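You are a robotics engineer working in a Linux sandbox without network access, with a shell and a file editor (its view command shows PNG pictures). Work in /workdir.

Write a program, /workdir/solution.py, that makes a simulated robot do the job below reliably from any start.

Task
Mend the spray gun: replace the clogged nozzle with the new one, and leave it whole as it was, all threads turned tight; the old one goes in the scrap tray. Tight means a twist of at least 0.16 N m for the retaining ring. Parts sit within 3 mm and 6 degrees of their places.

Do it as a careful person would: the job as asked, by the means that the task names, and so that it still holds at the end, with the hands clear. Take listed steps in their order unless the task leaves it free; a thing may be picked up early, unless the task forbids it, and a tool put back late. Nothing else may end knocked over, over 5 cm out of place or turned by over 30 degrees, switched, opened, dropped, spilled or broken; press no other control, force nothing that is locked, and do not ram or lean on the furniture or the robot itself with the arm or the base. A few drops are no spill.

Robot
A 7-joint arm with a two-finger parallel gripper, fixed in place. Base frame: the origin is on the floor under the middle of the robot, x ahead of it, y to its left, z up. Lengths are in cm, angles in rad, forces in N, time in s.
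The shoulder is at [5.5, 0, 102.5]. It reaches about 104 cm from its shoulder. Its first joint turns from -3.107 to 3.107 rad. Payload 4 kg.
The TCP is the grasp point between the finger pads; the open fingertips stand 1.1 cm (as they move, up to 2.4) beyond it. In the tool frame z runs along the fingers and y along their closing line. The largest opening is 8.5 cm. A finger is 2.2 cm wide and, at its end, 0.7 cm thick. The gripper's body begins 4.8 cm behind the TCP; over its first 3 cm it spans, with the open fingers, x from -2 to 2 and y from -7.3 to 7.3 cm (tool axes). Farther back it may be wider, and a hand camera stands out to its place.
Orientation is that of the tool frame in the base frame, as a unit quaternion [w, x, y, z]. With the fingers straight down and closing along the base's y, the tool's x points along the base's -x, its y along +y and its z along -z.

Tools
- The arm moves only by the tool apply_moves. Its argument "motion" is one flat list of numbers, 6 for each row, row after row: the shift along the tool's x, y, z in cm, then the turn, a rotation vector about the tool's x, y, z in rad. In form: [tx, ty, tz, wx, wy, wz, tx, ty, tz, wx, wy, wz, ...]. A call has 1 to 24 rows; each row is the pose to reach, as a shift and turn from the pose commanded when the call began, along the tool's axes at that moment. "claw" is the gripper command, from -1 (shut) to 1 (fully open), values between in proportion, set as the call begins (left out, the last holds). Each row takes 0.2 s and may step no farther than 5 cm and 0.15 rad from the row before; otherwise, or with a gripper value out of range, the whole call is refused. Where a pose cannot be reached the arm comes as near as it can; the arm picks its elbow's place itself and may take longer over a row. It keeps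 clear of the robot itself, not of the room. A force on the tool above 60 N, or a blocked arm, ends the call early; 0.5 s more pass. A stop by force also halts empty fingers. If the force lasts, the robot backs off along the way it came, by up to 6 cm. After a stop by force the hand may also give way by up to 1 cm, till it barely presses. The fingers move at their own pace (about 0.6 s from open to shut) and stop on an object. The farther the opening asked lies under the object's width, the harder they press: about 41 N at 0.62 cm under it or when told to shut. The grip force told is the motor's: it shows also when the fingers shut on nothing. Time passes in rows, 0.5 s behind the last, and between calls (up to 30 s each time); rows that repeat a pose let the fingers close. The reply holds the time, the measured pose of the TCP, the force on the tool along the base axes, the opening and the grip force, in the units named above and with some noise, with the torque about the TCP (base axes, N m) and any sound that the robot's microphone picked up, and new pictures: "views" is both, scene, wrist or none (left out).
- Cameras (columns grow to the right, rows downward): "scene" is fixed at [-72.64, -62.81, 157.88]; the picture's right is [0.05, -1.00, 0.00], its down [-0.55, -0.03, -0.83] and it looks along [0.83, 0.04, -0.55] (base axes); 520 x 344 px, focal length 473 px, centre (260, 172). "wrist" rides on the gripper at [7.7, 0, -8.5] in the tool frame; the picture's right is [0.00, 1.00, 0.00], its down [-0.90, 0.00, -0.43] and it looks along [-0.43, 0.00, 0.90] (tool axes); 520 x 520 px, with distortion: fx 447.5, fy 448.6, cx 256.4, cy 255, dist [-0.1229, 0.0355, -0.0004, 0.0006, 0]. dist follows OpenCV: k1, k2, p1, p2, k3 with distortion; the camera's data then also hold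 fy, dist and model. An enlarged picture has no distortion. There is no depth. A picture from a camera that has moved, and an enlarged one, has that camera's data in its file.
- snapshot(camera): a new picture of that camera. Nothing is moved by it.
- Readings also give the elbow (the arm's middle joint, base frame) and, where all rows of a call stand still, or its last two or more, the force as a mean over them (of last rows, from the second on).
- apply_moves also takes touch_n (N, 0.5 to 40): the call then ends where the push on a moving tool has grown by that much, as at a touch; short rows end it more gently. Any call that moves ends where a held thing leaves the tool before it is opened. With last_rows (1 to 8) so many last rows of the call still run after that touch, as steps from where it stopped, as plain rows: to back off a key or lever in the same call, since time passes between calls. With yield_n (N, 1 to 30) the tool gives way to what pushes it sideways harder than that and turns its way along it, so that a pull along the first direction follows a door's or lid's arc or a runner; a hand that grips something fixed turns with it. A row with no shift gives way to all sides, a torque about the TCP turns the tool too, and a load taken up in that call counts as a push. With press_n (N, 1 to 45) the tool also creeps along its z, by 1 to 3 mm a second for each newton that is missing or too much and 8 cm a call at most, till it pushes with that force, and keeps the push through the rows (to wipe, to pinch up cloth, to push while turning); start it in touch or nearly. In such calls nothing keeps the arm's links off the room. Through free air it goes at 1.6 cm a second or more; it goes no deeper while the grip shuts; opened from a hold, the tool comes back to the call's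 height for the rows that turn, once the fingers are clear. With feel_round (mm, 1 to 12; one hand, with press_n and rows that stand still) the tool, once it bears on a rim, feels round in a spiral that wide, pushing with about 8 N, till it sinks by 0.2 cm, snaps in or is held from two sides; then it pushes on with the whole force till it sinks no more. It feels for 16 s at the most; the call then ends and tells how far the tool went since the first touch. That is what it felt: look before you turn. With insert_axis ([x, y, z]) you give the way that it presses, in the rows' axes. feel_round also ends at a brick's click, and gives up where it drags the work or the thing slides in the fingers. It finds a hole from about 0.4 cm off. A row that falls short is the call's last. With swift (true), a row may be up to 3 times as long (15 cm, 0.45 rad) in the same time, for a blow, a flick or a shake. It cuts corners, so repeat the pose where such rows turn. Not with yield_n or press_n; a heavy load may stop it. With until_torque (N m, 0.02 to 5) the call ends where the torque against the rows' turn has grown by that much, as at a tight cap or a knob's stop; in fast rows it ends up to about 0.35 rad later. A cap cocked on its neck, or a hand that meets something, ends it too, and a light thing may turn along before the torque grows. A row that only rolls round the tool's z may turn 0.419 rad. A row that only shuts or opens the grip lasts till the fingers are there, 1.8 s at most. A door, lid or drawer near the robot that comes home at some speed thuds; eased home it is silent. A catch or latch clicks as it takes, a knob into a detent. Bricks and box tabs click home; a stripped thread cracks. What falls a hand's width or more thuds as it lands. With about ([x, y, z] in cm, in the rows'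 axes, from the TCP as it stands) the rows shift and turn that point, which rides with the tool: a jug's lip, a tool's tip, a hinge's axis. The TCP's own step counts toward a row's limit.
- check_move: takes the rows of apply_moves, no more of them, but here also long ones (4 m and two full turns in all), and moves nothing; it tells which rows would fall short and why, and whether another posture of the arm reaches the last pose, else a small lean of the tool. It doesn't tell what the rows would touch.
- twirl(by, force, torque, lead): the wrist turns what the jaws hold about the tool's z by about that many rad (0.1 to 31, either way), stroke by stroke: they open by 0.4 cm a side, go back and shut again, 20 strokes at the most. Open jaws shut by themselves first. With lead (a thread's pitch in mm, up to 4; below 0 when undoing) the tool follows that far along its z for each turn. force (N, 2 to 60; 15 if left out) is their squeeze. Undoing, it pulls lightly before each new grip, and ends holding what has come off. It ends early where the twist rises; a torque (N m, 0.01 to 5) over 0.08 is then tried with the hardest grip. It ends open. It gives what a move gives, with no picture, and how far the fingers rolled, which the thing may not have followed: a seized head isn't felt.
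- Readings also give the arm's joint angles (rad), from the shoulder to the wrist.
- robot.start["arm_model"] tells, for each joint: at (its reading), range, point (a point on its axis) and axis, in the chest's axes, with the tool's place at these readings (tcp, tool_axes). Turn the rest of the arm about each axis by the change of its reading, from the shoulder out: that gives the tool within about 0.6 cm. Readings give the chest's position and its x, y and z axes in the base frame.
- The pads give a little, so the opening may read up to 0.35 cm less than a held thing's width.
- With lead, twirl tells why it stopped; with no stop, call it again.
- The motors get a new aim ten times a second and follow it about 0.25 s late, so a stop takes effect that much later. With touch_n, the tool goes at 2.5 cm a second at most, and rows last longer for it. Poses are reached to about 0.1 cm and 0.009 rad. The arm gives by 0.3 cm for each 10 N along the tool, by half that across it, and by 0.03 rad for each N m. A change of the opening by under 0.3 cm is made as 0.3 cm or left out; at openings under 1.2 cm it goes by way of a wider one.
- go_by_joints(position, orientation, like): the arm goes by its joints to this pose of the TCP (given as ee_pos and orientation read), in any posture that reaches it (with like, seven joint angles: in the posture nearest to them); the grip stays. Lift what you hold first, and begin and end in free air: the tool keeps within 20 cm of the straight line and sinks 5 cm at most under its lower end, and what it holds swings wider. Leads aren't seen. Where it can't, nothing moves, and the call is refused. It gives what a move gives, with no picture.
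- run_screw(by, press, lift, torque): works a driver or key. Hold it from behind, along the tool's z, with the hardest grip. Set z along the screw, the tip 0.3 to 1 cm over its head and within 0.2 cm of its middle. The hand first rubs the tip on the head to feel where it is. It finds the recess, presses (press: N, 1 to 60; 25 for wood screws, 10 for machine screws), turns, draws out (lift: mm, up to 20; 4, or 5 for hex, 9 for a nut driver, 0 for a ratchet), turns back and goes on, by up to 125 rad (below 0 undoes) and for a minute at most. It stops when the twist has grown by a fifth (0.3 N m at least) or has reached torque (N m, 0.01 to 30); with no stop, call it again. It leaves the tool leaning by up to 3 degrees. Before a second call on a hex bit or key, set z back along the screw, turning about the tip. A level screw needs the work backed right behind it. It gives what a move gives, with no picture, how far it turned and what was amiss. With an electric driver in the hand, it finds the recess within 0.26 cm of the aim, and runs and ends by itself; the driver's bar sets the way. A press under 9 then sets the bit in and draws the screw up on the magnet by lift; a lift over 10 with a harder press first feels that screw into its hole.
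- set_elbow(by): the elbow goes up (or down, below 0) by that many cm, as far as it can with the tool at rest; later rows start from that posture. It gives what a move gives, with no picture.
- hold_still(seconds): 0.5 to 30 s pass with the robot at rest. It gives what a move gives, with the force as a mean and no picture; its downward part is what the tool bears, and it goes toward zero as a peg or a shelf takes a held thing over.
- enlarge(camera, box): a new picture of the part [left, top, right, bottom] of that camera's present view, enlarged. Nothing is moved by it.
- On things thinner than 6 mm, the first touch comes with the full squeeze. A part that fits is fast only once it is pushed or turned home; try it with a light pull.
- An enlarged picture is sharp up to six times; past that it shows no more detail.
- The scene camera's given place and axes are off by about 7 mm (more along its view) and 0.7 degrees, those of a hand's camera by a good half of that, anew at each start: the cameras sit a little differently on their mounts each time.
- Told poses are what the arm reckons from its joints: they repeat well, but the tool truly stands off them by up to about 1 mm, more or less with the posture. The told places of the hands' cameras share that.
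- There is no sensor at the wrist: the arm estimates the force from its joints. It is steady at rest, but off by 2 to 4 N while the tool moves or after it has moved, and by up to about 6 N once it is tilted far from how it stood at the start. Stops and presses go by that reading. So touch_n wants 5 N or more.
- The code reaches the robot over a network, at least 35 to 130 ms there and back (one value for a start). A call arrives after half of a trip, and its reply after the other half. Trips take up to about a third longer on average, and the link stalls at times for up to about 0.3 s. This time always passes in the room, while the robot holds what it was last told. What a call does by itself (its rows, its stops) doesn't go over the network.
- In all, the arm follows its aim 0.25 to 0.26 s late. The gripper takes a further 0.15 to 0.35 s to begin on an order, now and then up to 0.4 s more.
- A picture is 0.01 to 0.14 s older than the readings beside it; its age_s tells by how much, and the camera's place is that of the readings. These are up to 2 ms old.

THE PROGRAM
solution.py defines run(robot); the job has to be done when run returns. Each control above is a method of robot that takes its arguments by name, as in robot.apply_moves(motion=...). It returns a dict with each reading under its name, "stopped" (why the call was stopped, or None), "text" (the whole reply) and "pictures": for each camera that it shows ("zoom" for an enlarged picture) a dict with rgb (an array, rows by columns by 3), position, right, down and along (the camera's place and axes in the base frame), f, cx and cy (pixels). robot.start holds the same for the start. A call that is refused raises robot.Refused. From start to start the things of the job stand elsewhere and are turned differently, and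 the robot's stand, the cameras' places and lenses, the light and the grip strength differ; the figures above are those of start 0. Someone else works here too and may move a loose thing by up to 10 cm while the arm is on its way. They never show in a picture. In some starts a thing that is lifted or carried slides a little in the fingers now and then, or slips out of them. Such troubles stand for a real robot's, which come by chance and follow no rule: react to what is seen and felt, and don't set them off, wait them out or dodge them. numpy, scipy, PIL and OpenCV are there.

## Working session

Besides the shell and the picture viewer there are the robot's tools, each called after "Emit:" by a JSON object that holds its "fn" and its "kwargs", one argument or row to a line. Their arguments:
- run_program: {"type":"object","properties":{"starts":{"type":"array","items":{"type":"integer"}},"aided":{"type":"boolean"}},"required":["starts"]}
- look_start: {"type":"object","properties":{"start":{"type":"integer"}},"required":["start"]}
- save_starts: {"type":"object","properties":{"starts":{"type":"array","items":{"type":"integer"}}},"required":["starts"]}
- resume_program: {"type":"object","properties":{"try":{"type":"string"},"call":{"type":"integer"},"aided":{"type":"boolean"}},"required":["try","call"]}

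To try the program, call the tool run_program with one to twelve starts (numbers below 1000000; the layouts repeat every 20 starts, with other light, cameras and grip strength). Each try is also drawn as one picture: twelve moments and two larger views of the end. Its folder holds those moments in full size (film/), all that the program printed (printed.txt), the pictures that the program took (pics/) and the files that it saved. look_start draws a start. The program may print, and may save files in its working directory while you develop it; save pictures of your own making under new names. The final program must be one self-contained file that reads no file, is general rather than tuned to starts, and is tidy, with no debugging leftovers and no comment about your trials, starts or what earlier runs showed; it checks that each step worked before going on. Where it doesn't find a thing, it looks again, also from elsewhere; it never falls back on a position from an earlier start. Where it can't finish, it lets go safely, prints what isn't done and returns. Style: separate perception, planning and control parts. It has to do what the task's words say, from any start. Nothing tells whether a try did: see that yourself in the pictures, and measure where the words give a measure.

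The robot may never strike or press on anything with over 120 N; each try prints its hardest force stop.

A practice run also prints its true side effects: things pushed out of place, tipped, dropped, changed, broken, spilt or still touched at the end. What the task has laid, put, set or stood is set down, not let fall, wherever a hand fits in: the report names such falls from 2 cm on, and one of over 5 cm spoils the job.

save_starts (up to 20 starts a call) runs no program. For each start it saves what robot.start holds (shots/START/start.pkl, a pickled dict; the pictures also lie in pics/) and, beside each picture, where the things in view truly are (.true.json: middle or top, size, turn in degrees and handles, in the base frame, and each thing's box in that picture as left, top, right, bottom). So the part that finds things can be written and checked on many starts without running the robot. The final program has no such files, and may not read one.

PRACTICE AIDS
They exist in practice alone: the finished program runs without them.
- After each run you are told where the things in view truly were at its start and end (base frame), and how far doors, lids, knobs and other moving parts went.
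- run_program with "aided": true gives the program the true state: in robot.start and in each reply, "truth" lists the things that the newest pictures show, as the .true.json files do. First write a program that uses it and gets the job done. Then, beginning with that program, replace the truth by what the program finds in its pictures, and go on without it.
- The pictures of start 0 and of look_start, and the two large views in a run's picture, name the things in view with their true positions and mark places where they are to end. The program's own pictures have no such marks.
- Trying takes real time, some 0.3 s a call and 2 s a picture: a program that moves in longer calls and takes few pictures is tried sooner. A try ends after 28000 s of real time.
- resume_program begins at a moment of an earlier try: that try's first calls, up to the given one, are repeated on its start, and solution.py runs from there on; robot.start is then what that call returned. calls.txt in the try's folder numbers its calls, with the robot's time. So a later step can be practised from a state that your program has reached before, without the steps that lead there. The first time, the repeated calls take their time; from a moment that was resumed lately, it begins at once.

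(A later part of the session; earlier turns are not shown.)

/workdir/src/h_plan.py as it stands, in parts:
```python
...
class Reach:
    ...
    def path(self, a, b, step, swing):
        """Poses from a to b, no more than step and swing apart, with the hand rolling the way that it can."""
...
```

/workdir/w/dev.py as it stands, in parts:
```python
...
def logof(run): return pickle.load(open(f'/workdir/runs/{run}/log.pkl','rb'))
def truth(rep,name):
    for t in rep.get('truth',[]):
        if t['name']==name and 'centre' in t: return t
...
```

```bash
cd /workdir; cat > w/brief.py <<'E'
import sys,re,glob
for run in sys.argv[1:]:
  for f in sorted(glob.glob(f'/workdir/runs/{run}/trace.txt')):
    out=[]; gun=None; last=None
    for l in open(f):
        w=l.split()
        if not w: continue
        if w[0].isdigit(): last=w
        if w[0]=='GUN': gun=eval(re.search(r'p=(\[.*?\])',l)[1])
        if w[0]=='FIT' and float(w[2])<0.6: out.append(f'{w[1][2]}?{w[2]}')
        if w[0]=='FIT' and w[1]=="['CAP']" and gun and 'in_hand' not in last[2]:
            p=eval(re.search(r'p=(\[.*?\])',l)[1])
            if abs(p[2]-gun[2])<1: out.append(f"cap({p[0]-gun[0]:+.2f},{p[1]-gun[1]:+.2f},{w[-1][4:]})")
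        if w[0]=='HELD':
            c=eval(re.search(r'change (\[.*?\])',l)[1])
            if max(map(abs,c))>0.2 or float(w[-2])>3: out.append(f'slid-{w[1][:3]}{c}{w[-2]}')
        if w[0]=='LOWER': out.append(f'{w[1][:3]}:{w[-1]}')
        if 'feel_round' in l: out.append('FEEL')
        if 'held thing left' in l: out.append(f'DROP@{w[0]}')
        if 'out of reach' in l: out.append(f'REACH@{w[0]}')
        if 'stopped in row' in l and 'lower' not in l and 'turn_ring' not in l and 'held thing' not in l: out.append(f'STOP@{w[0]}')
    T=open(f).read()
    print(f.split('/')[-2],' '.join(out),'| surveys',T.count('survey/look'),'strokes',len(re.findall(r'until_torque',T)),'nips',T.count('nip_ring/turn_ring'))
E
python3 w/brief.py '014_*'; grep -v "truth" runs/014_start6/trace.txt | tail -32 | cut -c1-420 | grep -v -E "travel|zoom"
```

```text
014_start10 H?0.33 ret:0.06 cap(+0.11,+0.09,45.0) air:0.03 clo:-0.05 new:-0.1 air:-0.01 cap(+0.04,+0.03,44.5) R?0.08 ret:0.03 | surveys 6 strokes 7 nips 43
014_start11 ret:0.44 cap(+0.02,+0.01,45.2) air:0.01 clo:-0.07 new:-0.02 air:0.03 cap(-0.02,-0.06,44.9) ret:0.05 | surveys 3 strokes 8 nips 67
014_start12 ret:0.04 cap(-0.03,-0.04,44.9) air:0.02 clo:0.02 new:0.02 air:0.05 cap(-0.03,+0.01,45.9) ret:0.01 | surveys 3 strokes 7 nips 26
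014_start13 ret:0.14 cap(-0.12,+0.00,44.7) air:0.43 clo:0.16 new:-0.05 slid-air[0.0, 0.02, 0.33]0.5 air:0.05 cap(-0.06,+0.06,44.7) ret:1.63 ret:1.73 FEEL STOP@201 | surveys 3 strokes 7 nips 41
014_start14 ret:0.06 cap(-0.01,+0.02,45.2) air:-0.01 clo:0.01 new:-0.03 air:0.03 cap(+0.02,-0.02,45.1) ret:-0.07 | surveys 3 strokes 8 nips 64
014_start15 ret:0.11 cap(+0.00,-0.05,44.5) air:0.07 clo:0.09 new:0.03 air:0.13 cap(+0.03,-0.02,46.1) ret:0.14 | surveys 3 strokes 9 nips 110
014_start16 slid-ret[-0.05, 0.03, 0.21]0.4 ret:0.08 cap(+0.13,+0.07,43.8) air:0.1 clo:0.1 new:-0.08 air:0.06 cap(-0.05,-0.01,45.1) ret:0.12 | surveys 3 strokes 7 nips 33
014_start4 slid-ret[0.03, -0.13, 0.29]0.4 ret:0.09 cap(+0.06,+0.13,45.6) air:0.05 clo:0.03 new:-0.1 C?0.07 air:0.09 cap(+0.03,+0.04,44.8) ret:0.03 | surveys 6 strokes 6 nips 46
014_start5 ret:0.02 cap(+0.06,+0.10,44.9) air:0.01 clo:-0.02 new:-0.05 air:0.01 cap(+0.00,-0.04,45.2) ret:0.0 | surveys 3 strokes 9 nips 172
014_start6 ret:0.05 cap(-0.02,+0.00,45.0) air:0.03 clo:-0.09 new:0.07 air:0.03 cap(+0.00,+0.06,44.1) ret:1.62 ret:1.63 FEEL STOP@174 ret:1.64 FEEL STOP@183 | surveys 3 strokes 0 nips 0
014_start8 ret:0.08 cap(+0.05,+0.02,45.1) air:-0.0 clo:-0.0 N?0.49 N?0.52 new:-0.01 air:0.03 cap(+0.01,-0.02,-134.6) ret:0.08 | surveys 6 strokes 8 nips 132
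014_start9 ret:0.09 cap(-0.10,+0.03,42.2) air:0.09 DROP@112 clo:-0.18 new:-0.1 air:0.05 cap(+0.03,-0.06,45.5) ret:0.03 | surveys 3 strokes 6 nips 8
     FIT ['RING'] 0.79 p=[33.97, -51.02, 86.52] axis=[-0.004, -0.002, 1.0] yaw=95.7
     HELD retaining ring p=[-0.22, -0.01, 2.65] axis=[0.111, -0.001, -0.994] yaw=-67.0 change [-0.05, 0.04, -0.01] 0.6 -0.0
163 t=297.3 carry/seat/hold_over apply_moves 2  [33.88, -50.97, 89.19] [-2.1, 1.5, -1.8] -0.02 4.44 43.8  
164 t=298.7 carry/seat/lower apply_moves 4 {'touch_n': 7.0} [33.91, -50.96, 87.97] [-1.5, 1.0, -0.7] 0.26 4.44 44.0  
165 t=301.0 carry/seat/lower apply_moves 11 {'touch_n': 7.0} [33.94, -50.94, 86.35] [-2.1, 1.2, -1.5] 0.1 4.44 43.7 stopped in row 9: the force on the tool changed by as much as was asked; the commanded pose now lies on the row's line, as far along as the tool got [('stopped in row 9', "the force on the tool changed by as much as was asked; the commanded pose now lies on the row's line, as far along as the tool got")
     LOWER retaining ring 1.62
166 t=302.2 carry/seat/rise apply_moves 3  [33.93, -50.94, 89.22] [-1.0, 2.8, -0.5] -0.09 4.44 43.8  
     FIT ['RING'] 0.79 p=[33.93, -51.03, 86.5] axis=[0.019, 0.002, 1.0] yaw=95.7
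     HELD retaining ring p=[-0.24, 0.01, 2.67] axis=[0.126, -0.0, -0.992] yaw=-67.0 change [-0.01, 0.02, 0.01] 0.9 0.0
171 t=307.1 carry/seat/hold_over apply_moves 2  [33.88, -51.02, 89.25] [-1.0, 1.6, 0.7] -0.04 4.44 43.9  
172 t=308.5 carry/seat/lower apply_moves 4 {'touch_n': 7.0} [33.86, -51.02, 88.0] [-0.7, 1.1, 0.3] 0.17 4.44 43.9  
173 t=310.8 carry/seat/lower apply_moves 11 {'touch_n': 7.0} [33.85, -51.05, 86.37] [-1.1, 2.9, 0.0] 0.3 4.44 43.9 stopped in row 9: the force on the tool changed by as much as was asked; the commanded pose now lies on the row's line, as far along as the tool got [('stopped in row 9', "the force on the tool changed by as much as was asked; the commanded pose now lies on the row's line, as far along as the tool got")]
     LOWER retaining ring 1.63
174 t=315.9 carry/seat apply_moves 2 {'press_n': 8, 'feel_round': 4, 'insert_axis': [-0.11380130755543116, 0.0016194493872083472, 0.9935022092488555]} [33.55, -50.84, 85.25] [1.1, 1.5, -0.1] 0.07 4.44 42.7 stopped in row 2: it sank and bears again, or is held from two sides; the commanded pose is now the measured one [('the tool went since the first touch', [-0.3, 0.21, -1.12]), ('stopped in row 2', 'it sank and bear
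175 t=317.3 carry/seat/rise apply_moves 4  [33.59, -50.85, 89.22] [-2.7, 2.2, -1.6] 0.0 4.44 43.1  
     FIT ['RING'] 0.79 p=[34.0, -50.98, 86.59] axis=[-0.016, -0.011, 1.0] yaw=95.9
     HELD retaining ring p=[-0.21, 0.05, 2.65] axis=[0.108, -0.002, -0.994] yaw=-67.0 change [0.03, 0.04, -0.01] 1.1 -0.0
180 t=322.5 carry/seat/hold_over apply_moves 2  [33.89, -51.0, 89.23] [-0.3, 0.5, -0.1] 0.0 4.44 43.2  
181 t=323.9 carry/seat/lower apply_moves 4 {'touch_n': 7.0} [33.86, -51.01, 88.0] [0.4, 1.7, -0.6] 0.18 4.44 43.5  
182 t=326.1 carry/seat/lower apply_moves 11 {'touch_n': 7.0} [33.86, -50.96, 86.37] [-1.2, 2.1, 0.2] 0.11 4.44 42.8 stopped in row 8: the force on the tool changed by as much as was asked; the commanded pose now lies on the row's line, as far along as the tool got [('stopped in row 8', "the force on the tool changed by as much as was asked; the commanded pose now lies on the row's line, as far along as the tool got")
     LOWER retaining ring 1.64
183 t=331.1 carry/seat apply_moves 2 {'press_n': 8, 'feel_round': 4, 'insert_axis': [-0.1151979027315842, -0.0009231497790534934, 0.9933421318965231]} [33.99, -50.68, 85.2] [-0.6, -0.6, 1.3] 0.1 4.44 43.3 stopped in row 2: it sank and bears again, or is held from two sides; the commanded pose is now the measured one [('the tool went since the first touch', [0.13, 0.29, -1.15]), ('stopped in row 2', 'it sank and bears
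184 t=332.5 carry/seat/rise apply_moves 4  [34.01, -50.68, 89.25] [-1.4, 0.5, -1.5] -0.08 4.44 43.4  
```

```bash
cd /workdir; python3 - <<'E'
import sys; sys.path.insert(0,'w')
from dev import *
from scipy.spatial.transform import Rotation as R
def head(r):
    q=r['orientation']; M=R.from_quat([q[1],q[2],q[3],q[0]]).as_matrix(); return np.degrees(np.arctan2(M[0,1],-M[1,1]))
for s in (5,13,15,4,9):
    L=[x for x in logof(f'014_start{s}') if x[0]!='fit']; print('==',s); o=''
    for i,(n,k,r) in enumerate(L):
        tag=k.get('tag','')
        if 'screw_ring' in tag and 'unscrew' not in tag and 'turn_ring' in tag:
            t=truth(r,'retaining ring'); c=truth(r,'air cap')
            if 'nip' not in tag: o+=f"\n stroke h={head(r):.0f} ring={t['yaw']:.0f} z={t['centre'][2]} cap={c['yaw']:.0f} M={r['moment'][2]} {'stop' if r['stopped'] else ''} F={r['finger_force']}: "; j=0
            else:
                j+=1
                if j%3==1 or r['moment'][2]>0.38: o+=f"{r['moment'][2]*100:.0f} "
    print(o[1:])
E
```

```text
== 5
 stroke h=-17 ring=-90 z=82.9 cap=-135 M=-0.13 stop F=17.4: -5 3 -6 -9 -8 -15 -13 -11 -10 
 stroke h=-121 ring=84 z=82.8 cap=-135 M=-0.2 stop F=17.2: -4 -12 -6 -15 -1 -9 4 4 3 
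 stroke h=-151 ring=-133 z=82.7 cap=-135 M=-0.08  F=17.0: 
 stroke h=-21 ring=176 z=82.7 cap=-135 M=-0.07 stop F=16.7: -9 -17 -17 1 -12 -7 -6 -11 -8 
 stroke h=-151 ring=-41 z=82.6 cap=-135 M=-0.18  F=16.5: 
 stroke h=-47 ring=-117 z=82.6 cap=-135 M=-0.2 stop F=17.3: -14 -6 -10 -3 -13 -19 -14 -14 -9 
 stroke h=-43 ring=136 z=82.5 cap=-135 M=-0.12 stop F=17.2: 1 -5 -18 -12 -4 -7 -17 -8 -14 
 stroke h=-105 ring=-31 z=82.5 cap=-135 M=-0.32 stop F=20.5: 16 6 7 35 47 34 40 42 31 16 9 4 
 stroke h=28 ring=-43 z=82.5 cap=-135 M=-0.12 stop F=18.7: 39 36 17 15 -3 -15 31 39 41 57 
== 13
 stroke h=-34 ring=72 z=82.9 cap=-146 M=-0.02 stop F=17.0: 2 5 11 5 4 5 2 2 4 
 stroke h=-160 ring=-144 z=82.8 cap=-146 M=0.01  F=17.2: 
 stroke h=-160 ring=36 z=82.7 cap=-146 M=0.03  F=16.1: 
 stroke h=-160 ring=-144 z=82.7 cap=-146 M=0.01  F=17.0: 
 stroke h=-160 ring=36 z=82.6 cap=-146 M=0.16  F=17.1: 
 stroke h=-160 ring=-145 z=82.5 cap=-146 M=0.19  F=17.8: 
 stroke h=-50 ring=146 z=82.5 cap=-146 M=-0.08 stop F=17.2: 17 11 18 21 35 51 
== 15
 stroke h=-151 ring=-137 z=82.8 cap=-134 M=-0.04  F=17.3: 
 stroke h=-3 ring=-170 z=82.8 cap=-134 M=-0.14 stop F=17.8: 0 13 -14 1 3 5 -8 -5 -12 
 stroke h=-150 ring=-24 z=82.7 cap=-134 M=0.02  F=18.1: 
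 stroke h=-150 ring=156 z=82.7 cap=-134 M=0.0  F=17.9: 
 stroke h=-150 ring=-23 z=82.6 cap=-134 M=-0.07  F=17.4: 
 stroke h=14 ring=-39 z=82.6 cap=-134 M=-0.09 stop F=17.9: -3 11 -9 -1 7 9 5 1 3 
 stroke h=-1 ring=-105 z=82.6 cap=-134 M=0.04 stop F=17.9: 6 -10 0 -5 -4 -12 0 -8 4 
 stroke h=-15 ring=174 z=82.5 cap=-134 M=-0.09 stop F=17.7: 7 21 -2 0 -5 12 5 5 9 
 stroke h=-53 ring=54 z=82.5 cap=-134 M=-0.02 stop F=16.9: 19 34 41 48 41 54 
== 4
 stroke h=-144 ring=-17 z=82.9 cap=-136 M=-0.02 stop F=17.8: -11 7 -8 0 0 -1 -4 16 0 
 stroke h=-165 ring=126 z=82.8 cap=-136 M=-0.11  F=17.4: 
 stroke h=-165 ring=-55 z=82.7 cap=-136 M=0.05  F=17.6: 
 stroke h=-165 ring=124 z=82.6 cap=-136 M=0.07  F=17.6: 
 stroke h=-165 ring=-57 z=82.5 cap=-136 M=-0.02  F=18.0: 
 stroke h=-118 ring=169 z=82.5 cap=-136 M=-0.02 stop F=17.2: -2 2 10 -2 10 43 13 39 31 83 
== 9
 stroke h=-157 ring=-143 z=82.8 cap=-134 M=0.1  F=18.2: 
 stroke h=-157 ring=38 z=82.8 cap=-134 M=0.1  F=18.4: 
 stroke h=-158 ring=-143 z=82.7 cap=-134 M=0.03  F=18.5: 
 stroke h=-158 ring=37 z=82.6 cap=-134 M=0.14  F=18.6: 
 stroke h=-158 ring=-143 z=82.5 cap=-134 M=0.15  F=18.3: 
 stroke h=-150 ring=45 z=82.5 cap=-134 M=-0.24 stop F=19.0: 27 39 38 30 75 
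```

```bash
cd /workdir && ls && ls src w && cat build.sh && wc -l src/*.py && cat src/a_head.py src/b_shape.py src/c_parts.py
```

```text
__pycache__
build.sh
pics
runs
shots
solution.py
src
start0
w
src:
a_head.py
b_shape.py
c_parts.py
d_view.py
e_spot.py
f_chart.py
g_eyes.py
h_plan.py
i_arm.py
j_job.py

w:
base.py
brief.py
cal.pkl
cal2.pkl
cal3.pkl
dev.py
dims.py
log.py
m.png
mont.py
scenes0.png
scenes1.png
t1.py
t2.py
t3.py
t4.py
t5.py
t6.py
t7.py
t8.py
t9.py
tail.py
#!/bin/bash
cd /workdir; cat src/[a-z]_*.py > solution.py; [ "$1" = final ] || cat w/tail.py $2 >> solution.py; python3 -m py_compile solution.py && wc -l solution.py
   84 src/a_head.py
   91 src/b_shape.py
   57 src/c_parts.py
  187 src/d_view.py
   31 src/e_spot.py
   86 src/f_chart.py
  111 src/g_eyes.py
  181 src/h_plan.py
   82 src/i_arm.py
  331 src/j_job.py
 1241 total
"""Mend the spray gun: swap the clogged nozzle for the new one and close the gun again.

Lengths are in cm, angles in rad, places in the robot's base frame. The file has four parts:
the models of the parts, perception, planning and control; the job itself comes last.
"""
import itertools
from dataclasses import dataclass
from functools import cached_property

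import cv2
import numpy as np
from scipy import ndimage
from scipy.optimize import least_squares
from scipy.spatial.transform import Rotation

UP = np.array([0.0, 0.0, 1.0])


class Trouble(Exception):
    """A step could not be done."""


def unit(v):
    return v / np.linalg.norm(v, axis=-1, keepdims=True)


def wrap(angle, period=2 * np.pi):
    """The equivalent angle nearest to zero."""
    return (angle + period / 2) % period - period / 2


def turn(rotvec):
    return Rotation.from_rotvec(rotvec).as_matrix()


def level(heading):
    """The horizontal unit vector with that heading."""
    return np.array([np.cos(heading), np.sin(heading), 0.0])


def at_height(point, z):
    return np.array([point[0], point[1], z])


@dataclass(frozen=True)
class Pose:
    """A frame: its origin and its axes, as columns."""
    p: np.ndarray
    R: np.ndarray

    def __matmul__(self, other):
        return Pose(self.apply(other.p), self.R @ other.R)

    def apply(self, points):
        return np.asarray(points, float) @ self.R.T + self.p

    def inverse(self):
        return Pose(-self.R.T @ self.p, self.R.T)

    def shifted(self, shift):
        return Pose(self.p + shift, self.R)

    def turned(self, rotvec, about):
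        rotation = turn(rotvec)
        return Pose(about + rotation @ (self.p - about), rotation @ self.R)

    @property
    def axis(self):
        return self.R[:, 2]

    @property
    def yaw(self):
        return float(np.arctan2(self.R[1, 0], self.R[0, 0]))

    @property
    def tilt(self):
        return float(np.arccos(np.clip(self.R[2, 2], -1, 1)))


def upright(point, yaw=0.0):
    return Pose(np.array(point, float), turn(UP * yaw))


IDENTITY = upright([0, 0, 0])


# ======================================================================================
# Models of the parts
# ======================================================================================

class Shape:
    """A turned part in its own frame: z along its axis, from its foot up.

    skin and bore are its outer and inner profiles as (radius, z), from the foot up; rims are the
    sharp circular edges; horn is (inner x at the root, inner x at the top, outer x, half width,
    z of the root, z of the top) of the two horns that stand on its x axis.
    """

    def __init__(self, skin, rims, bore=None, horn=None):
        self.skin = np.array(skin, float)
        self.rims = rims
        self.bore = None if bore is None else np.array(bore, float)
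        self.horn = horn
        self.radius = self.skin[:, 0].max()
        self.height = horn[5] if horn else self.skin[-1, 1]
        self.middle = UP * (self.skin[0, 1] + self.height) / 2

    def holds(self, points):
        """Which of these points lie within the material."""
        x, y, z = np.moveaxis(points, -1, 0)
        r = np.hypot(x, y)
        skim = 0.012
        inside = (r < np.interp(z, self.skin[:, 1], self.skin[:, 0]) - skim)
        inside &= (z > self.skin[0, 1] + skim) & (z < self.skin[-1, 1] - skim)
        if self.bore is not None:
            inside &= r > np.interp(z, self.bore[:, 1], self.bore[:, 0]) + skim
        if self.horn:
            root, tip, outer, half, low, high = self.horn
            inside |= ((abs(x) > np.interp(z, [low, high], [root, tip]) + skim) & (abs(x) < outer - skim)
                       & (abs(y) < half - skim) & (z > low - 0.2) & (z < high - skim))
        return inside

    def edges(self, eye, spacing=0.1):
        """Points and tangents of the edges that can be seen from eye."""
        lines = self._flanks(eye) + self._horn_lines()
        pieces = [self._circle(r, z, spacing) for r, z in self.rims] + self._shoulders(eye, spacing)
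        for a, b in lines:
            count = max(1, int(np.linalg.norm(b - a) / spacing))
            share = (np.arange(count)[:, None] + 0.5) / count
            pieces.append((a + share * (b - a), np.tile(unit(b - a), (count, 1))))
        points, tangents = (np.concatenate(column) for column in zip(*pieces))
        steps = np.geomspace(0.03, 5.0, 40)[:, None, None]
        seen = ~self.holds(points + steps * unit(eye - points)).any(axis=0)
        return points[seen], tangents[seen]

    @staticmethod
    def _circle(r, z, spacing):
        angle = np.linspace(0, 2 * np.pi, max(20, int(2 * np.pi * r / spacing)), endpoint=False)
        c, s = np.cos(angle), np.sin(angle)
        return np.c_[r * c, r * s, np.full_like(c, z)], np.c_[-s, c, np.zeros_like(c)]

    def _flanks(self, eye):
        """The straight outlines of the cones and cylinders."""
        lines = []
        for (r0, z0), (r1, z1) in zip(self.skin[:-1], self.skin[1:]):
            if z1 - z0 > 0.05:
                cosine = (r0 + (r1 - r0) / (z1 - z0) * (eye[2] - z0)) / max(np.hypot(*eye[:2]), 1e-6)
                for side in (-1, 1) if abs(cosine) < 1 else ():
                    out = level(np.arctan2(eye[1], eye[0]) + side * np.arccos(cosine))
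                    lines.append((r0 * out + z0 * UP, r1 * out + z1 * UP))
        return lines

    def _shoulders(self, eye, spacing):
        """The arcs along which a blunt corner of the profile makes the outline."""
        profile = np.vstack([[0, self.skin[0, 1]], self.skin, [0, self.skin[-1, 1]]])
        arcs = []
        for before, (r, z), after in zip(profile, profile[1:], profile[2:]):
            if (r, z) not in self.rims:
                points, tangents = self._circle(r, z, spacing)
                sight = eye - points
                outward = (sight[:, :2] * points[:, :2]).sum(axis=1) / r
                faces = [dz * outward - dr * sight[:, 2] > 0 for dr, dz in ((r, z) - before, after - (r, z))]
                arcs.append((points[faces[0] != faces[1]], tangents[faces[0] != faces[1]]))
        return arcs

    def _horn_lines(self):
        if not self.horn:
            return []
        root, tip, outer, half, low, high = self.horn
        lines = [((tip, -half, high), (tip, half, high)), ((outer, -half, high), (outer, half, high)),
                 ((root, -half, low), (root, half, low))]
        for y in (-half, half):
            lines += [((tip, y, high), (outer, y, high)), ((root, y, low), (tip, y, high)),
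                      ((outer, y, low), (outer, y, high))]
        return [tuple(np.array(line) * [side, 1, 1]) for line in lines for side in (-1, 1)]


RING = Shape(skin=[(2.23, 0.0), (2.23, 1.45), (2.06, 1.65)], rims=[(2.06, 1.65), (1.394, 1.65)],
             bore=[(1.85, 0.0), (1.85, 1.25), (1.394, 1.251), (1.394, 1.65)])
CAP = Shape(skin=[(1.72, 0.0), (1.72, 0.39), (1.325, 0.391), (1.325, 2.23), (1.105, 2.7)],
            rims=[(1.72, 0.39), (1.105, 2.7), (0.213, 2.7)], horn=(0.622, 0.935, 1.174, 0.393, 2.7, 3.556))
NOZZLE = Shape(skin=[(0.455, 0.0), (0.455, 1.0), (0.802, 1.06), (0.802, 2.365), (0.225, 3.17), (0.161, 3.477)],
               rims=[(0.161, 3.477)])

# The gun's frame has its origin in the middle of the neck's top face, on which the cap sits.
NECK = Shape(skin=[(1.788, -1.24), (1.788, -0.19), (1.68, 0.0)], rims=[(1.68, 0.0), (0.634, 0.0)])
HEAD = Shape(skin=[(2.23, -0.91), (2.23, 0.51), (2.06, 0.71), (1.325, 0.711), (1.325, 2.23), (1.105, 2.7)],
             rims=[(2.06, 0.71), (1.394, 0.71), (1.105, 2.7), (0.213, 2.7)], horn=CAP.horn)
NECK_HEIGHT = 8.6    # of that face above the bench
RING_DROP = 0.93     # of the tight ring's foot below that face
RING_START = 0.5     # of the loose ring's foot, as it rests on the start of the thread
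NOZZLE_DROP = 1.06   # of the seated nozzle's foot
THREAD_LEAD = 0.15

BRASS, BLUE, RED, GREEN = (44, 20), (217, 17), (2, 16), (152, 28)    # hue and its leeway, in degrees


@dataclass(eq=False)
class Part:
    """A loose part. Fingers grip it across width, between the heights of band; pose is where it was last seen."""
    name: str
    shape: Shape
    width: float
    band: tuple
    tint: tuple = None
    pose: Pose = None


class Hand:
    """The gripper at some opening, as boxes in the tool's frame."""
    PAD = 1.1                            # half the width of a finger
    CAMERA = np.array([7.7, 0.0, -8.5])
    CAMERA_PITCH = 0.445                 # of the tool, for the camera to look straight down

    def __init__(self, opening):
        self.tip = np.interp(opening, [1.6, 2.7, 4.4, 6.0, 8.5], [2.4, 2.35, 2.2, 1.9, 1.1])
        gap, tip = opening / 2, self.tip
        finger = np.array([[[-self.PAD, gap, tip - 4.0], [self.PAD, gap + 0.75, tip]],
                           [[-self.PAD, gap, tip - 4.0], [self.PAD, gap + 1.6, tip - 0.8]],
                           [[-1.6, gap, -4.8], [1.6, gap + 2.8, tip - 2.6]]])
        self.fingers = np.concatenate([finger, np.sort(finger * [1, -1, 1], axis=1)])
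        self.boxes = np.concatenate([self.fingers, [[[-2.0, -5.0 - gap / 2, -4.8], [2.0, 5.0 + gap / 2, -2.6]],
                                                    [[-2.0, -7.3, -7.8], [2.0, 7.3, -4.8]],
                                                    [[-6.5, -4.8, -16.0], [10.3, 4.8, -7.2]],
                                                    [[-4.8, -4.8, -36.0], [8.0, 4.8, -16.0]]]])


def box_distance(points, boxes):
    """How far each point lies from the nearest of the boxes."""
    points = points[..., None, :]
    outside = np.maximum(np.maximum(boxes[:, 0] - points, points - boxes[:, 1]), 0)
    return np.sqrt((outside ** 2).sum(axis=-1).min(axis=-1))
```

```bash
cd /workdir && cat src/d_view.py src/e_spot.py src/f_chart.py
```

```text
# ======================================================================================
# Perception
# ======================================================================================

class View:
    """A picture and its camera. mount is the correction to the camera's told pose."""

    def __init__(self, picture, mount=IDENTITY):
        self.rgb = picture["rgb"]
        self.told = Pose(np.array(picture["position"], float),
                         np.column_stack([picture[k] for k in ("right", "down", "along")]))
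        self.camera = self.told @ mount
        self.focal = np.array([picture["f"], picture.get("fy", picture["f"])])
        self.centre = np.array([picture["cx"], picture["cy"]]) - 0.5
        self.lens = np.array(picture.get("dist", np.zeros(5)), float)
        self.size = np.array(self.rgb.shape[1::-1])
        self._edge_maps = {}

    def _distort(self, xy):
        k1, k2, p1, p2, k3 = self.lens
        x, y = xy[..., 0], xy[..., 1]
        r2 = x * x + y * y
        radial = 1 + r2 * (k1 + r2 * (k2 + r2 * k3))
        return np.stack([x * radial + 2 * p1 * x * y + p2 * (r2 + 2 * x * x),
                         y * radial + 2 * p2 * x * y + p1 * (r2 + 2 * y * y)], axis=-1)

    def pixels(self, points):
        local = self.camera.inverse().apply(points)
        xy = np.clip(local[..., :2] / np.maximum(local[..., 2:], 1e-3), -2, 2)
        return self._distort(xy) * self.focal + self.centre

    def rays(self, pixels):
        seen = (np.asarray(pixels, float) - self.centre) / self.focal
        xy = seen
        for _ in range(8):
            xy = xy + seen - self._distort(xy)
        return unit(np.concatenate([xy, np.ones_like(xy[..., :1])], axis=-1) @ self.camera.R.T)

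    def on_plane(self, pixels, z):
        """Where the rays of these pixels meet the level plane at height z."""
        rays = self.rays(pixels)
        return self.camera.p + rays * (z - self.camera.p[2]) / np.minimum(rays[..., 2:], -1e-3)

    def scale(self, point):
        """Pixels per cm at that point."""
        return self.focal[0] / max((point - self.camera.p) @ self.camera.axis, 1.0)

    def shows(self, pixels, margin=0):
        return ((pixels >= margin) & (pixels <= self.size - 1 - margin)).all(axis=-1)

    @cached_property
    def slopes(self):
        """The colour gradient's tensor (xx, xy, yy) at each pixel, in units of the grain."""
        smooth = cv2.GaussianBlur(self.rgb.astype(np.float32), (0, 0), 1.2)
        gx, gy = (cv2.Sobel(smooth, cv2.CV_32F, dx, 1 - dx, scale=1 / 8) for dx in (1, 0))
        tensor = np.dstack([(gx * gx).sum(2), (gx * gy).sum(2), (gy * gy).sum(2)])
        grain = np.percentile(tensor[..., 0] + tensor[..., 2], 30)
        return tensor / np.clip(grain, 0.08, 0.6)

    def edge_map(self, sector, stride):
        """The edges whose normal lies in that twelfth of a half turn, at every stride-th pixel."""
        if (sector, stride) not in self._edge_maps:
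            edges = edginess(self.slopes, level(sector * np.pi / 12)[:2].astype(np.float32))
            edges = cv2.dilate(edges, np.ones((2 * (stride // 2) + 1,) * 2))
            self._edge_maps[sector, stride] = cv2.GaussianBlur(edges, (0, 0), 0.7 * stride)[::stride, ::stride]
        return self._edge_maps[sector, stride]


def sample(image, pixels):
    """The image's values at these pixels, interpolated; zero outside it."""
    pixels = np.asarray(pixels, np.float32)
    flat = pixels.reshape(-1, 2)
    rows = np.pad(flat, ((0, -len(flat) % 512), (0, 0))).reshape(-1, 512, 2)
    values = cv2.remap(image, rows, None, cv2.INTER_LINEAR).reshape(rows.size // 2, -1)[:len(flat)]
    return values.reshape(pixels.shape[:-1] + image.shape[2:])


def across(slopes, normals):
    """The squared gradient along the normals."""
    nx, ny = normals[..., 0], normals[..., 1]
    return np.maximum(slopes[..., 0] * nx * nx + 2 * slopes[..., 1] * nx * ny + slopes[..., 2] * ny * ny, 0)


def edginess(slopes, normals):
    """From 0 to 1: how surely an edge with that normal is there."""
    strength = across(slopes, normals)
    aligned = np.maximum(3 * strength - 2 * (slopes[..., 0] + slopes[..., 2]), 0)
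    return aligned / (strength + 6.0)


# ---- fitting a shape's edges to pictures ---------------------------------------------

def outline(view, shape, pose, hidden=None, spacing=0.1):
    """The shape's edges in this view: points in its own frame, pixels and normals."""
    own, tangents = shape.edges(pose.inverse().apply(view.camera.p), spacing)
    points = pose.apply(own)
    pixels = view.pixels(points)
    along = view.pixels(pose.apply(own + 0.01 * tangents)) - pixels
    keep = view.shows(pixels, 3) & (np.linalg.norm(along, axis=1) > 0.002 * view.scale(pose.p))
    if hidden is not None:
        steps = np.linspace(0.05, 5.0, 30)[:, None, None]
        keep &= ~hidden(points + steps * unit(view.camera.p - points)).any(axis=0)
    return own[keep], pixels[keep], unit(along[keep])[:, ::-1] * [1, -1]


def slide(view, shape, pose, reach, hidden=None):
    """Slides the shape, at its height, by up to reach to where it fits best: the score and the pose."""
    _, pixels, normals = outline(view, shape, pose, hidden, 0.15)
    if len(pixels) < 10:
        return 0.0, pose
    middle = pose.apply(shape.middle)
    stride = max(1, int(view.scale(middle) / 35))
    span = int(np.ceil(reach * view.scale(middle) / stride))
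    sectors = np.round(np.arctan2(normals[:, 1], normals[:, 0]) / np.pi * 12).astype(int) % 12
    total = np.zeros((2 * span + 1, 2 * span + 1), np.float32)
    for sector in np.unique(sectors):
        edges = np.pad(view.edge_map(sector, stride), span + 1)
        for u, v in np.round(pixels[sectors == sector] / stride).astype(int) + 1:
            total += edges[v:v + 2 * span + 1, u:u + 2 * span + 1]
    v, u = np.unravel_index(total.argmax(), total.shape)
    there = view.on_plane(view.pixels(middle) + (np.array([u, v]) - span) * stride, middle[2])
    return float(total[v, u]) / len(pixels), pose.shifted(there - middle)


def nearest_edges(view, pixels, normals, reach):
    """For each outline point, the picture's best edge along its normal: its pixel and its weight."""
    steps = np.arange(-np.ceil(reach), np.ceil(reach) + 0.1, 0.5)
    slopes = sample(view.slopes, pixels[:, None] + steps[:, None] * normals[:, None])
    strength = np.sqrt(across(slopes, normals[:, None]))
    sure = edginess(slopes, normals[:, None])
    left, middle, right = strength[:, :-2], strength[:, 1:-1], strength[:, 2:]
    merit = ((middle >= left) & (middle > right)) * sure[:, 1:-1] * middle ** 0.25
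    merit *= np.exp(-(steps[1:-1] / reach) ** 2)
    pick = np.arange(len(pixels)), merit.argmax(axis=1)
    bend = np.minimum(left[pick] - 2 * middle[pick] + right[pick], -1e-6)
    offset = steps[1:-1][pick[1]] + np.clip(0.25 * (left[pick] - right[pick]) / bend, -0.25, 0.25)
    return pixels + offset[:, None] * normals, np.where(merit[pick] > 0, sure[:, 1:-1][pick], 0.0)


def refine(views, shape, pose, spread, axes=np.eye(3), hidden=None):
    """Moves the shape till its edges fall on the pictures' edges: the support and the pose.

    spread is how far the pose may be off: the shifts along the axes, then the turns about them.
    """
    middle, spread = pose.apply(shape.middle), np.array(spread, float)

    def moved(x):
        return pose.turned(axes @ x[3:], middle).shifted(axes @ x[:3])

    def misses(x, matches):
        parts, now = [x / spread], moved(x)
        for view, own, normals, slack, found, weight in matches:
            miss = ((view.pixels(now.apply(own)) - found) * normals).sum(axis=1) * 3 / slack
            parts.append(weight * np.sign(miss) * np.sqrt(np.log1p(miss ** 2)))
        return np.concatenate(parts)

    x = np.zeros(6)
    for reach in (0.15, 0.1, 0.06, 0.04):
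        matches = []
        for view in views:
            own, pixels, normals = outline(view, shape, moved(x), hidden)
            if len(own) < 10:
                return 0.0, pose
            slack = max(reach * view.scale(middle), 2.0)
            matches.append((view, own, normals, slack, *nearest_edges(view, pixels, normals, slack)))
        x = least_squares(misses, x, x_scale=spread, max_nfev=12, args=(matches,)).x
    return float(np.mean([support(view, shape, moved(x), hidden) for view in views])), moved(x)


def support(view, shape, pose, hidden=None):
    """The share of the shape's edges that the picture bears out."""
    _, pixels, normals = outline(view, shape, pose, hidden)
    if len(pixels) < 10:
        return 0.0
    slack = max(0.03 * view.scale(pose.p), 1.2)
    found, weight = nearest_edges(view, pixels, normals, slack + 1)
    return float(np.mean(weight * (np.linalg.norm(found - pixels, axis=1) < slack)))


def best_fit(view, shape, poses, reach, spread, axes=np.eye(3), hidden=None, keep=2):
    """The best fit that is to be had from one of these poses: the support and the pose."""
    slid = sorted((slide(view, shape, pose, reach, hidden) for pose in poses), key=lambda fit: -fit[0])
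    fits = [refine([view], shape, slide(view, shape, pose, 0.3, hidden)[1], spread, axes, hidden)
            for _, pose in slid[:keep]]
    return max(fits, key=lambda fit: fit[0])


# ---- spotting things by their colour -------------------------------------------------

def tinted(rgb, tint, saturation=0.45):
    """Which pixels have that tint."""
    hue, strength, value = np.moveaxis(cv2.cvtColor(rgb.astype(np.float32) / 255, cv2.COLOR_RGB2HSV), -1, 0)
    return (abs(wrap(hue - tint[0], 360)) < tint[1]) & (strength > saturation) & (value > 0.1)


def patches(mask, least):
    """The connected patches of at least that many pixels, each as an array of (column, row)."""
    labels, _ = ndimage.label(mask)
    found = [np.column_stack(where[::-1]) for where in ndimage.value_indices(labels, ignore_value=0).values()]
    return [patch for patch in found if len(patch) >= least]


def gun_guesses(view):
    """Where the gun's head may be, the likeliest first: brass within blue, with the mat round it."""
    blue, green = tinted(view.rgb, BLUE), tinted(view.rgb, GREEN, 0.25)
    rows, columns = np.indices(blue.shape)
    guesses = []
    for patch in patches(tinted(view.rgb, BRASS, 0.55), 20):
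        middle = patch.mean(axis=0)
        scale = np.sqrt(len(patch) / 4.5)
        away = np.hypot(columns - middle[0], rows - middle[1]) / scale
        merit = min(blue[away < 3.2].mean(), 0.25) * (green[(away > 4) & (away < 13)].mean() + 0.05)
        if merit > 0.01:
            ray = view.rays(middle)
            guesses.append((merit, view.camera.p + ray * view.focal[0] / scale / (ray @ view.camera.axis)))
    return [point for _, point in sorted(guesses, key=lambda guess: -guess[0])]


# ---- the bench from above ------------------------------------------------------------

def disc(radius):
    rows, columns = np.indices((2 * int(radius) + 1,) * 2) - int(radius)
    return (np.hypot(rows, columns) <= radius).astype(np.uint8)


def bare_mat(view):
    """Which pixels show the mat's green, in light or in shadow."""
    smooth = cv2.GaussianBlur(view.rgb, (0, 0), 1.0)
    green = tinted(smooth, GREEN, 0.25)
    purity = np.log(smooth + 8.0) @ [-0.7, 1.0, -0.3]
    return green & (purity > 0.65 * np.median(purity[green])) if green.any() else green


def broad(mask, side):
    """The part of the mask that squares with this side fit into."""
    covered = np.zeros(mask.shape, bool)
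    offsets = np.moveaxis(np.indices((2 * int(side) + 1,) * 2) - int(side), 0, -1)
    for angle in np.arange(6) * np.pi / 12:
        square = (abs(offsets @ turn(UP * angle)[:2, :2]).max(axis=-1) <= side / 2).astype(np.uint8)
        covered |= cv2.morphologyEx(mask.astype(np.uint8), cv2.MORPH_OPEN, square) > 0
    return covered


def specks(view, z):
    """The middles, as pixels, of small things on a mat at height z."""
    scale = view.focal[0] / (view.camera.p[2] - z)
    other = ~bare_mat(view)
    near_broad = cv2.dilate(broad(other, 2.2 * scale).astype(np.uint8), disc(0.25 * scale)) > 0
    small = other & ~near_broad
    joined = cv2.dilate(small.astype(np.uint8), disc(0.4 * scale)) > 0
    middles = []
    for patch in patches(joined, 1):
        core = patch[small[patch[:, 1], patch[:, 0]]]
        if 0.04 < len(core) / scale ** 2 < 6 and np.ptp(core, axis=0).max() < 4.5 * scale:
            middles.append(core.mean(axis=0))
    return middles


class Chart:
    """What lies where round a point on the mat, as these views from above show it."""
    CELL, REACH = 0.25, 48.0
    TRAY_HEIGHT, TRAY_FLOOR = 3.0, 0.4

    def __init__(self, views, centre):
        steps = np.arange(-self.REACH, self.REACH, self.CELL)
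        self.cells = centre + np.stack(np.meshgrid(steps, steps, [0.0]), axis=-1)[:, :, 0]
        self.mat = self._seen(views, bare_mat, 0.0)
        self.tray = self._nearest_tray(self._seen(views, lambda view: tinted(view.rgb, RED), self.TRAY_HEIGHT),
                                       self._seen(views, bare_mat, self.TRAY_HEIGHT), centre)

    def _seen(self, views, classify, height):
        """The cells that, at this height above the mat, belong to a class in any of the views."""
        seen = np.zeros(self.cells.shape[:2], bool)
        for view in views:
            seen |= sample(classify(view).astype(np.float32), view.pixels(self.cells + height * UP)) > 0.5
        return seen

    def _nearest_tray(self, red, mat, centre):
        solid = broad(ndimage.binary_fill_holes(red & ~mat), 5.0 / self.CELL)
        tray = np.zeros_like(solid)
        found = patches(solid, 60 / self.CELL ** 2)
        if found:
            columns, rows = min(found, key=lambda patch: np.linalg.norm(
                self.cells[patch[:, 1], patch[:, 0]].mean(axis=0) - centre)).T
            tray[rows, columns] = True
        return tray

    def depth(self, mask):
        """How far within the mask each cell lies."""
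        return ndimage.distance_transform_edt(mask) * self.CELL

    @cached_property
    def obstacles(self):
        """Points on a roof that covers the bigger things: the broader a thing, the taller it may be."""
        things = broad(~self.mat, 2.2 / self.CELL)
        near_tray = self.depth(~self.tray) < 1.0
        height = np.minimum(1.5 + 2.2 * self.depth(things & ~near_tray), 28.0)
        height[self.tray] = np.where(self.depth(self.tray) < 1.2, self.TRAY_HEIGHT, self.TRAY_FLOOR)[self.tray]
        thinned = np.zeros_like(things)
        thinned[::2, ::2] = True
        chosen = (things & ~near_tray | self.tray) & thinned
        return self.cells[chosen] + height[chosen, None] * UP
```

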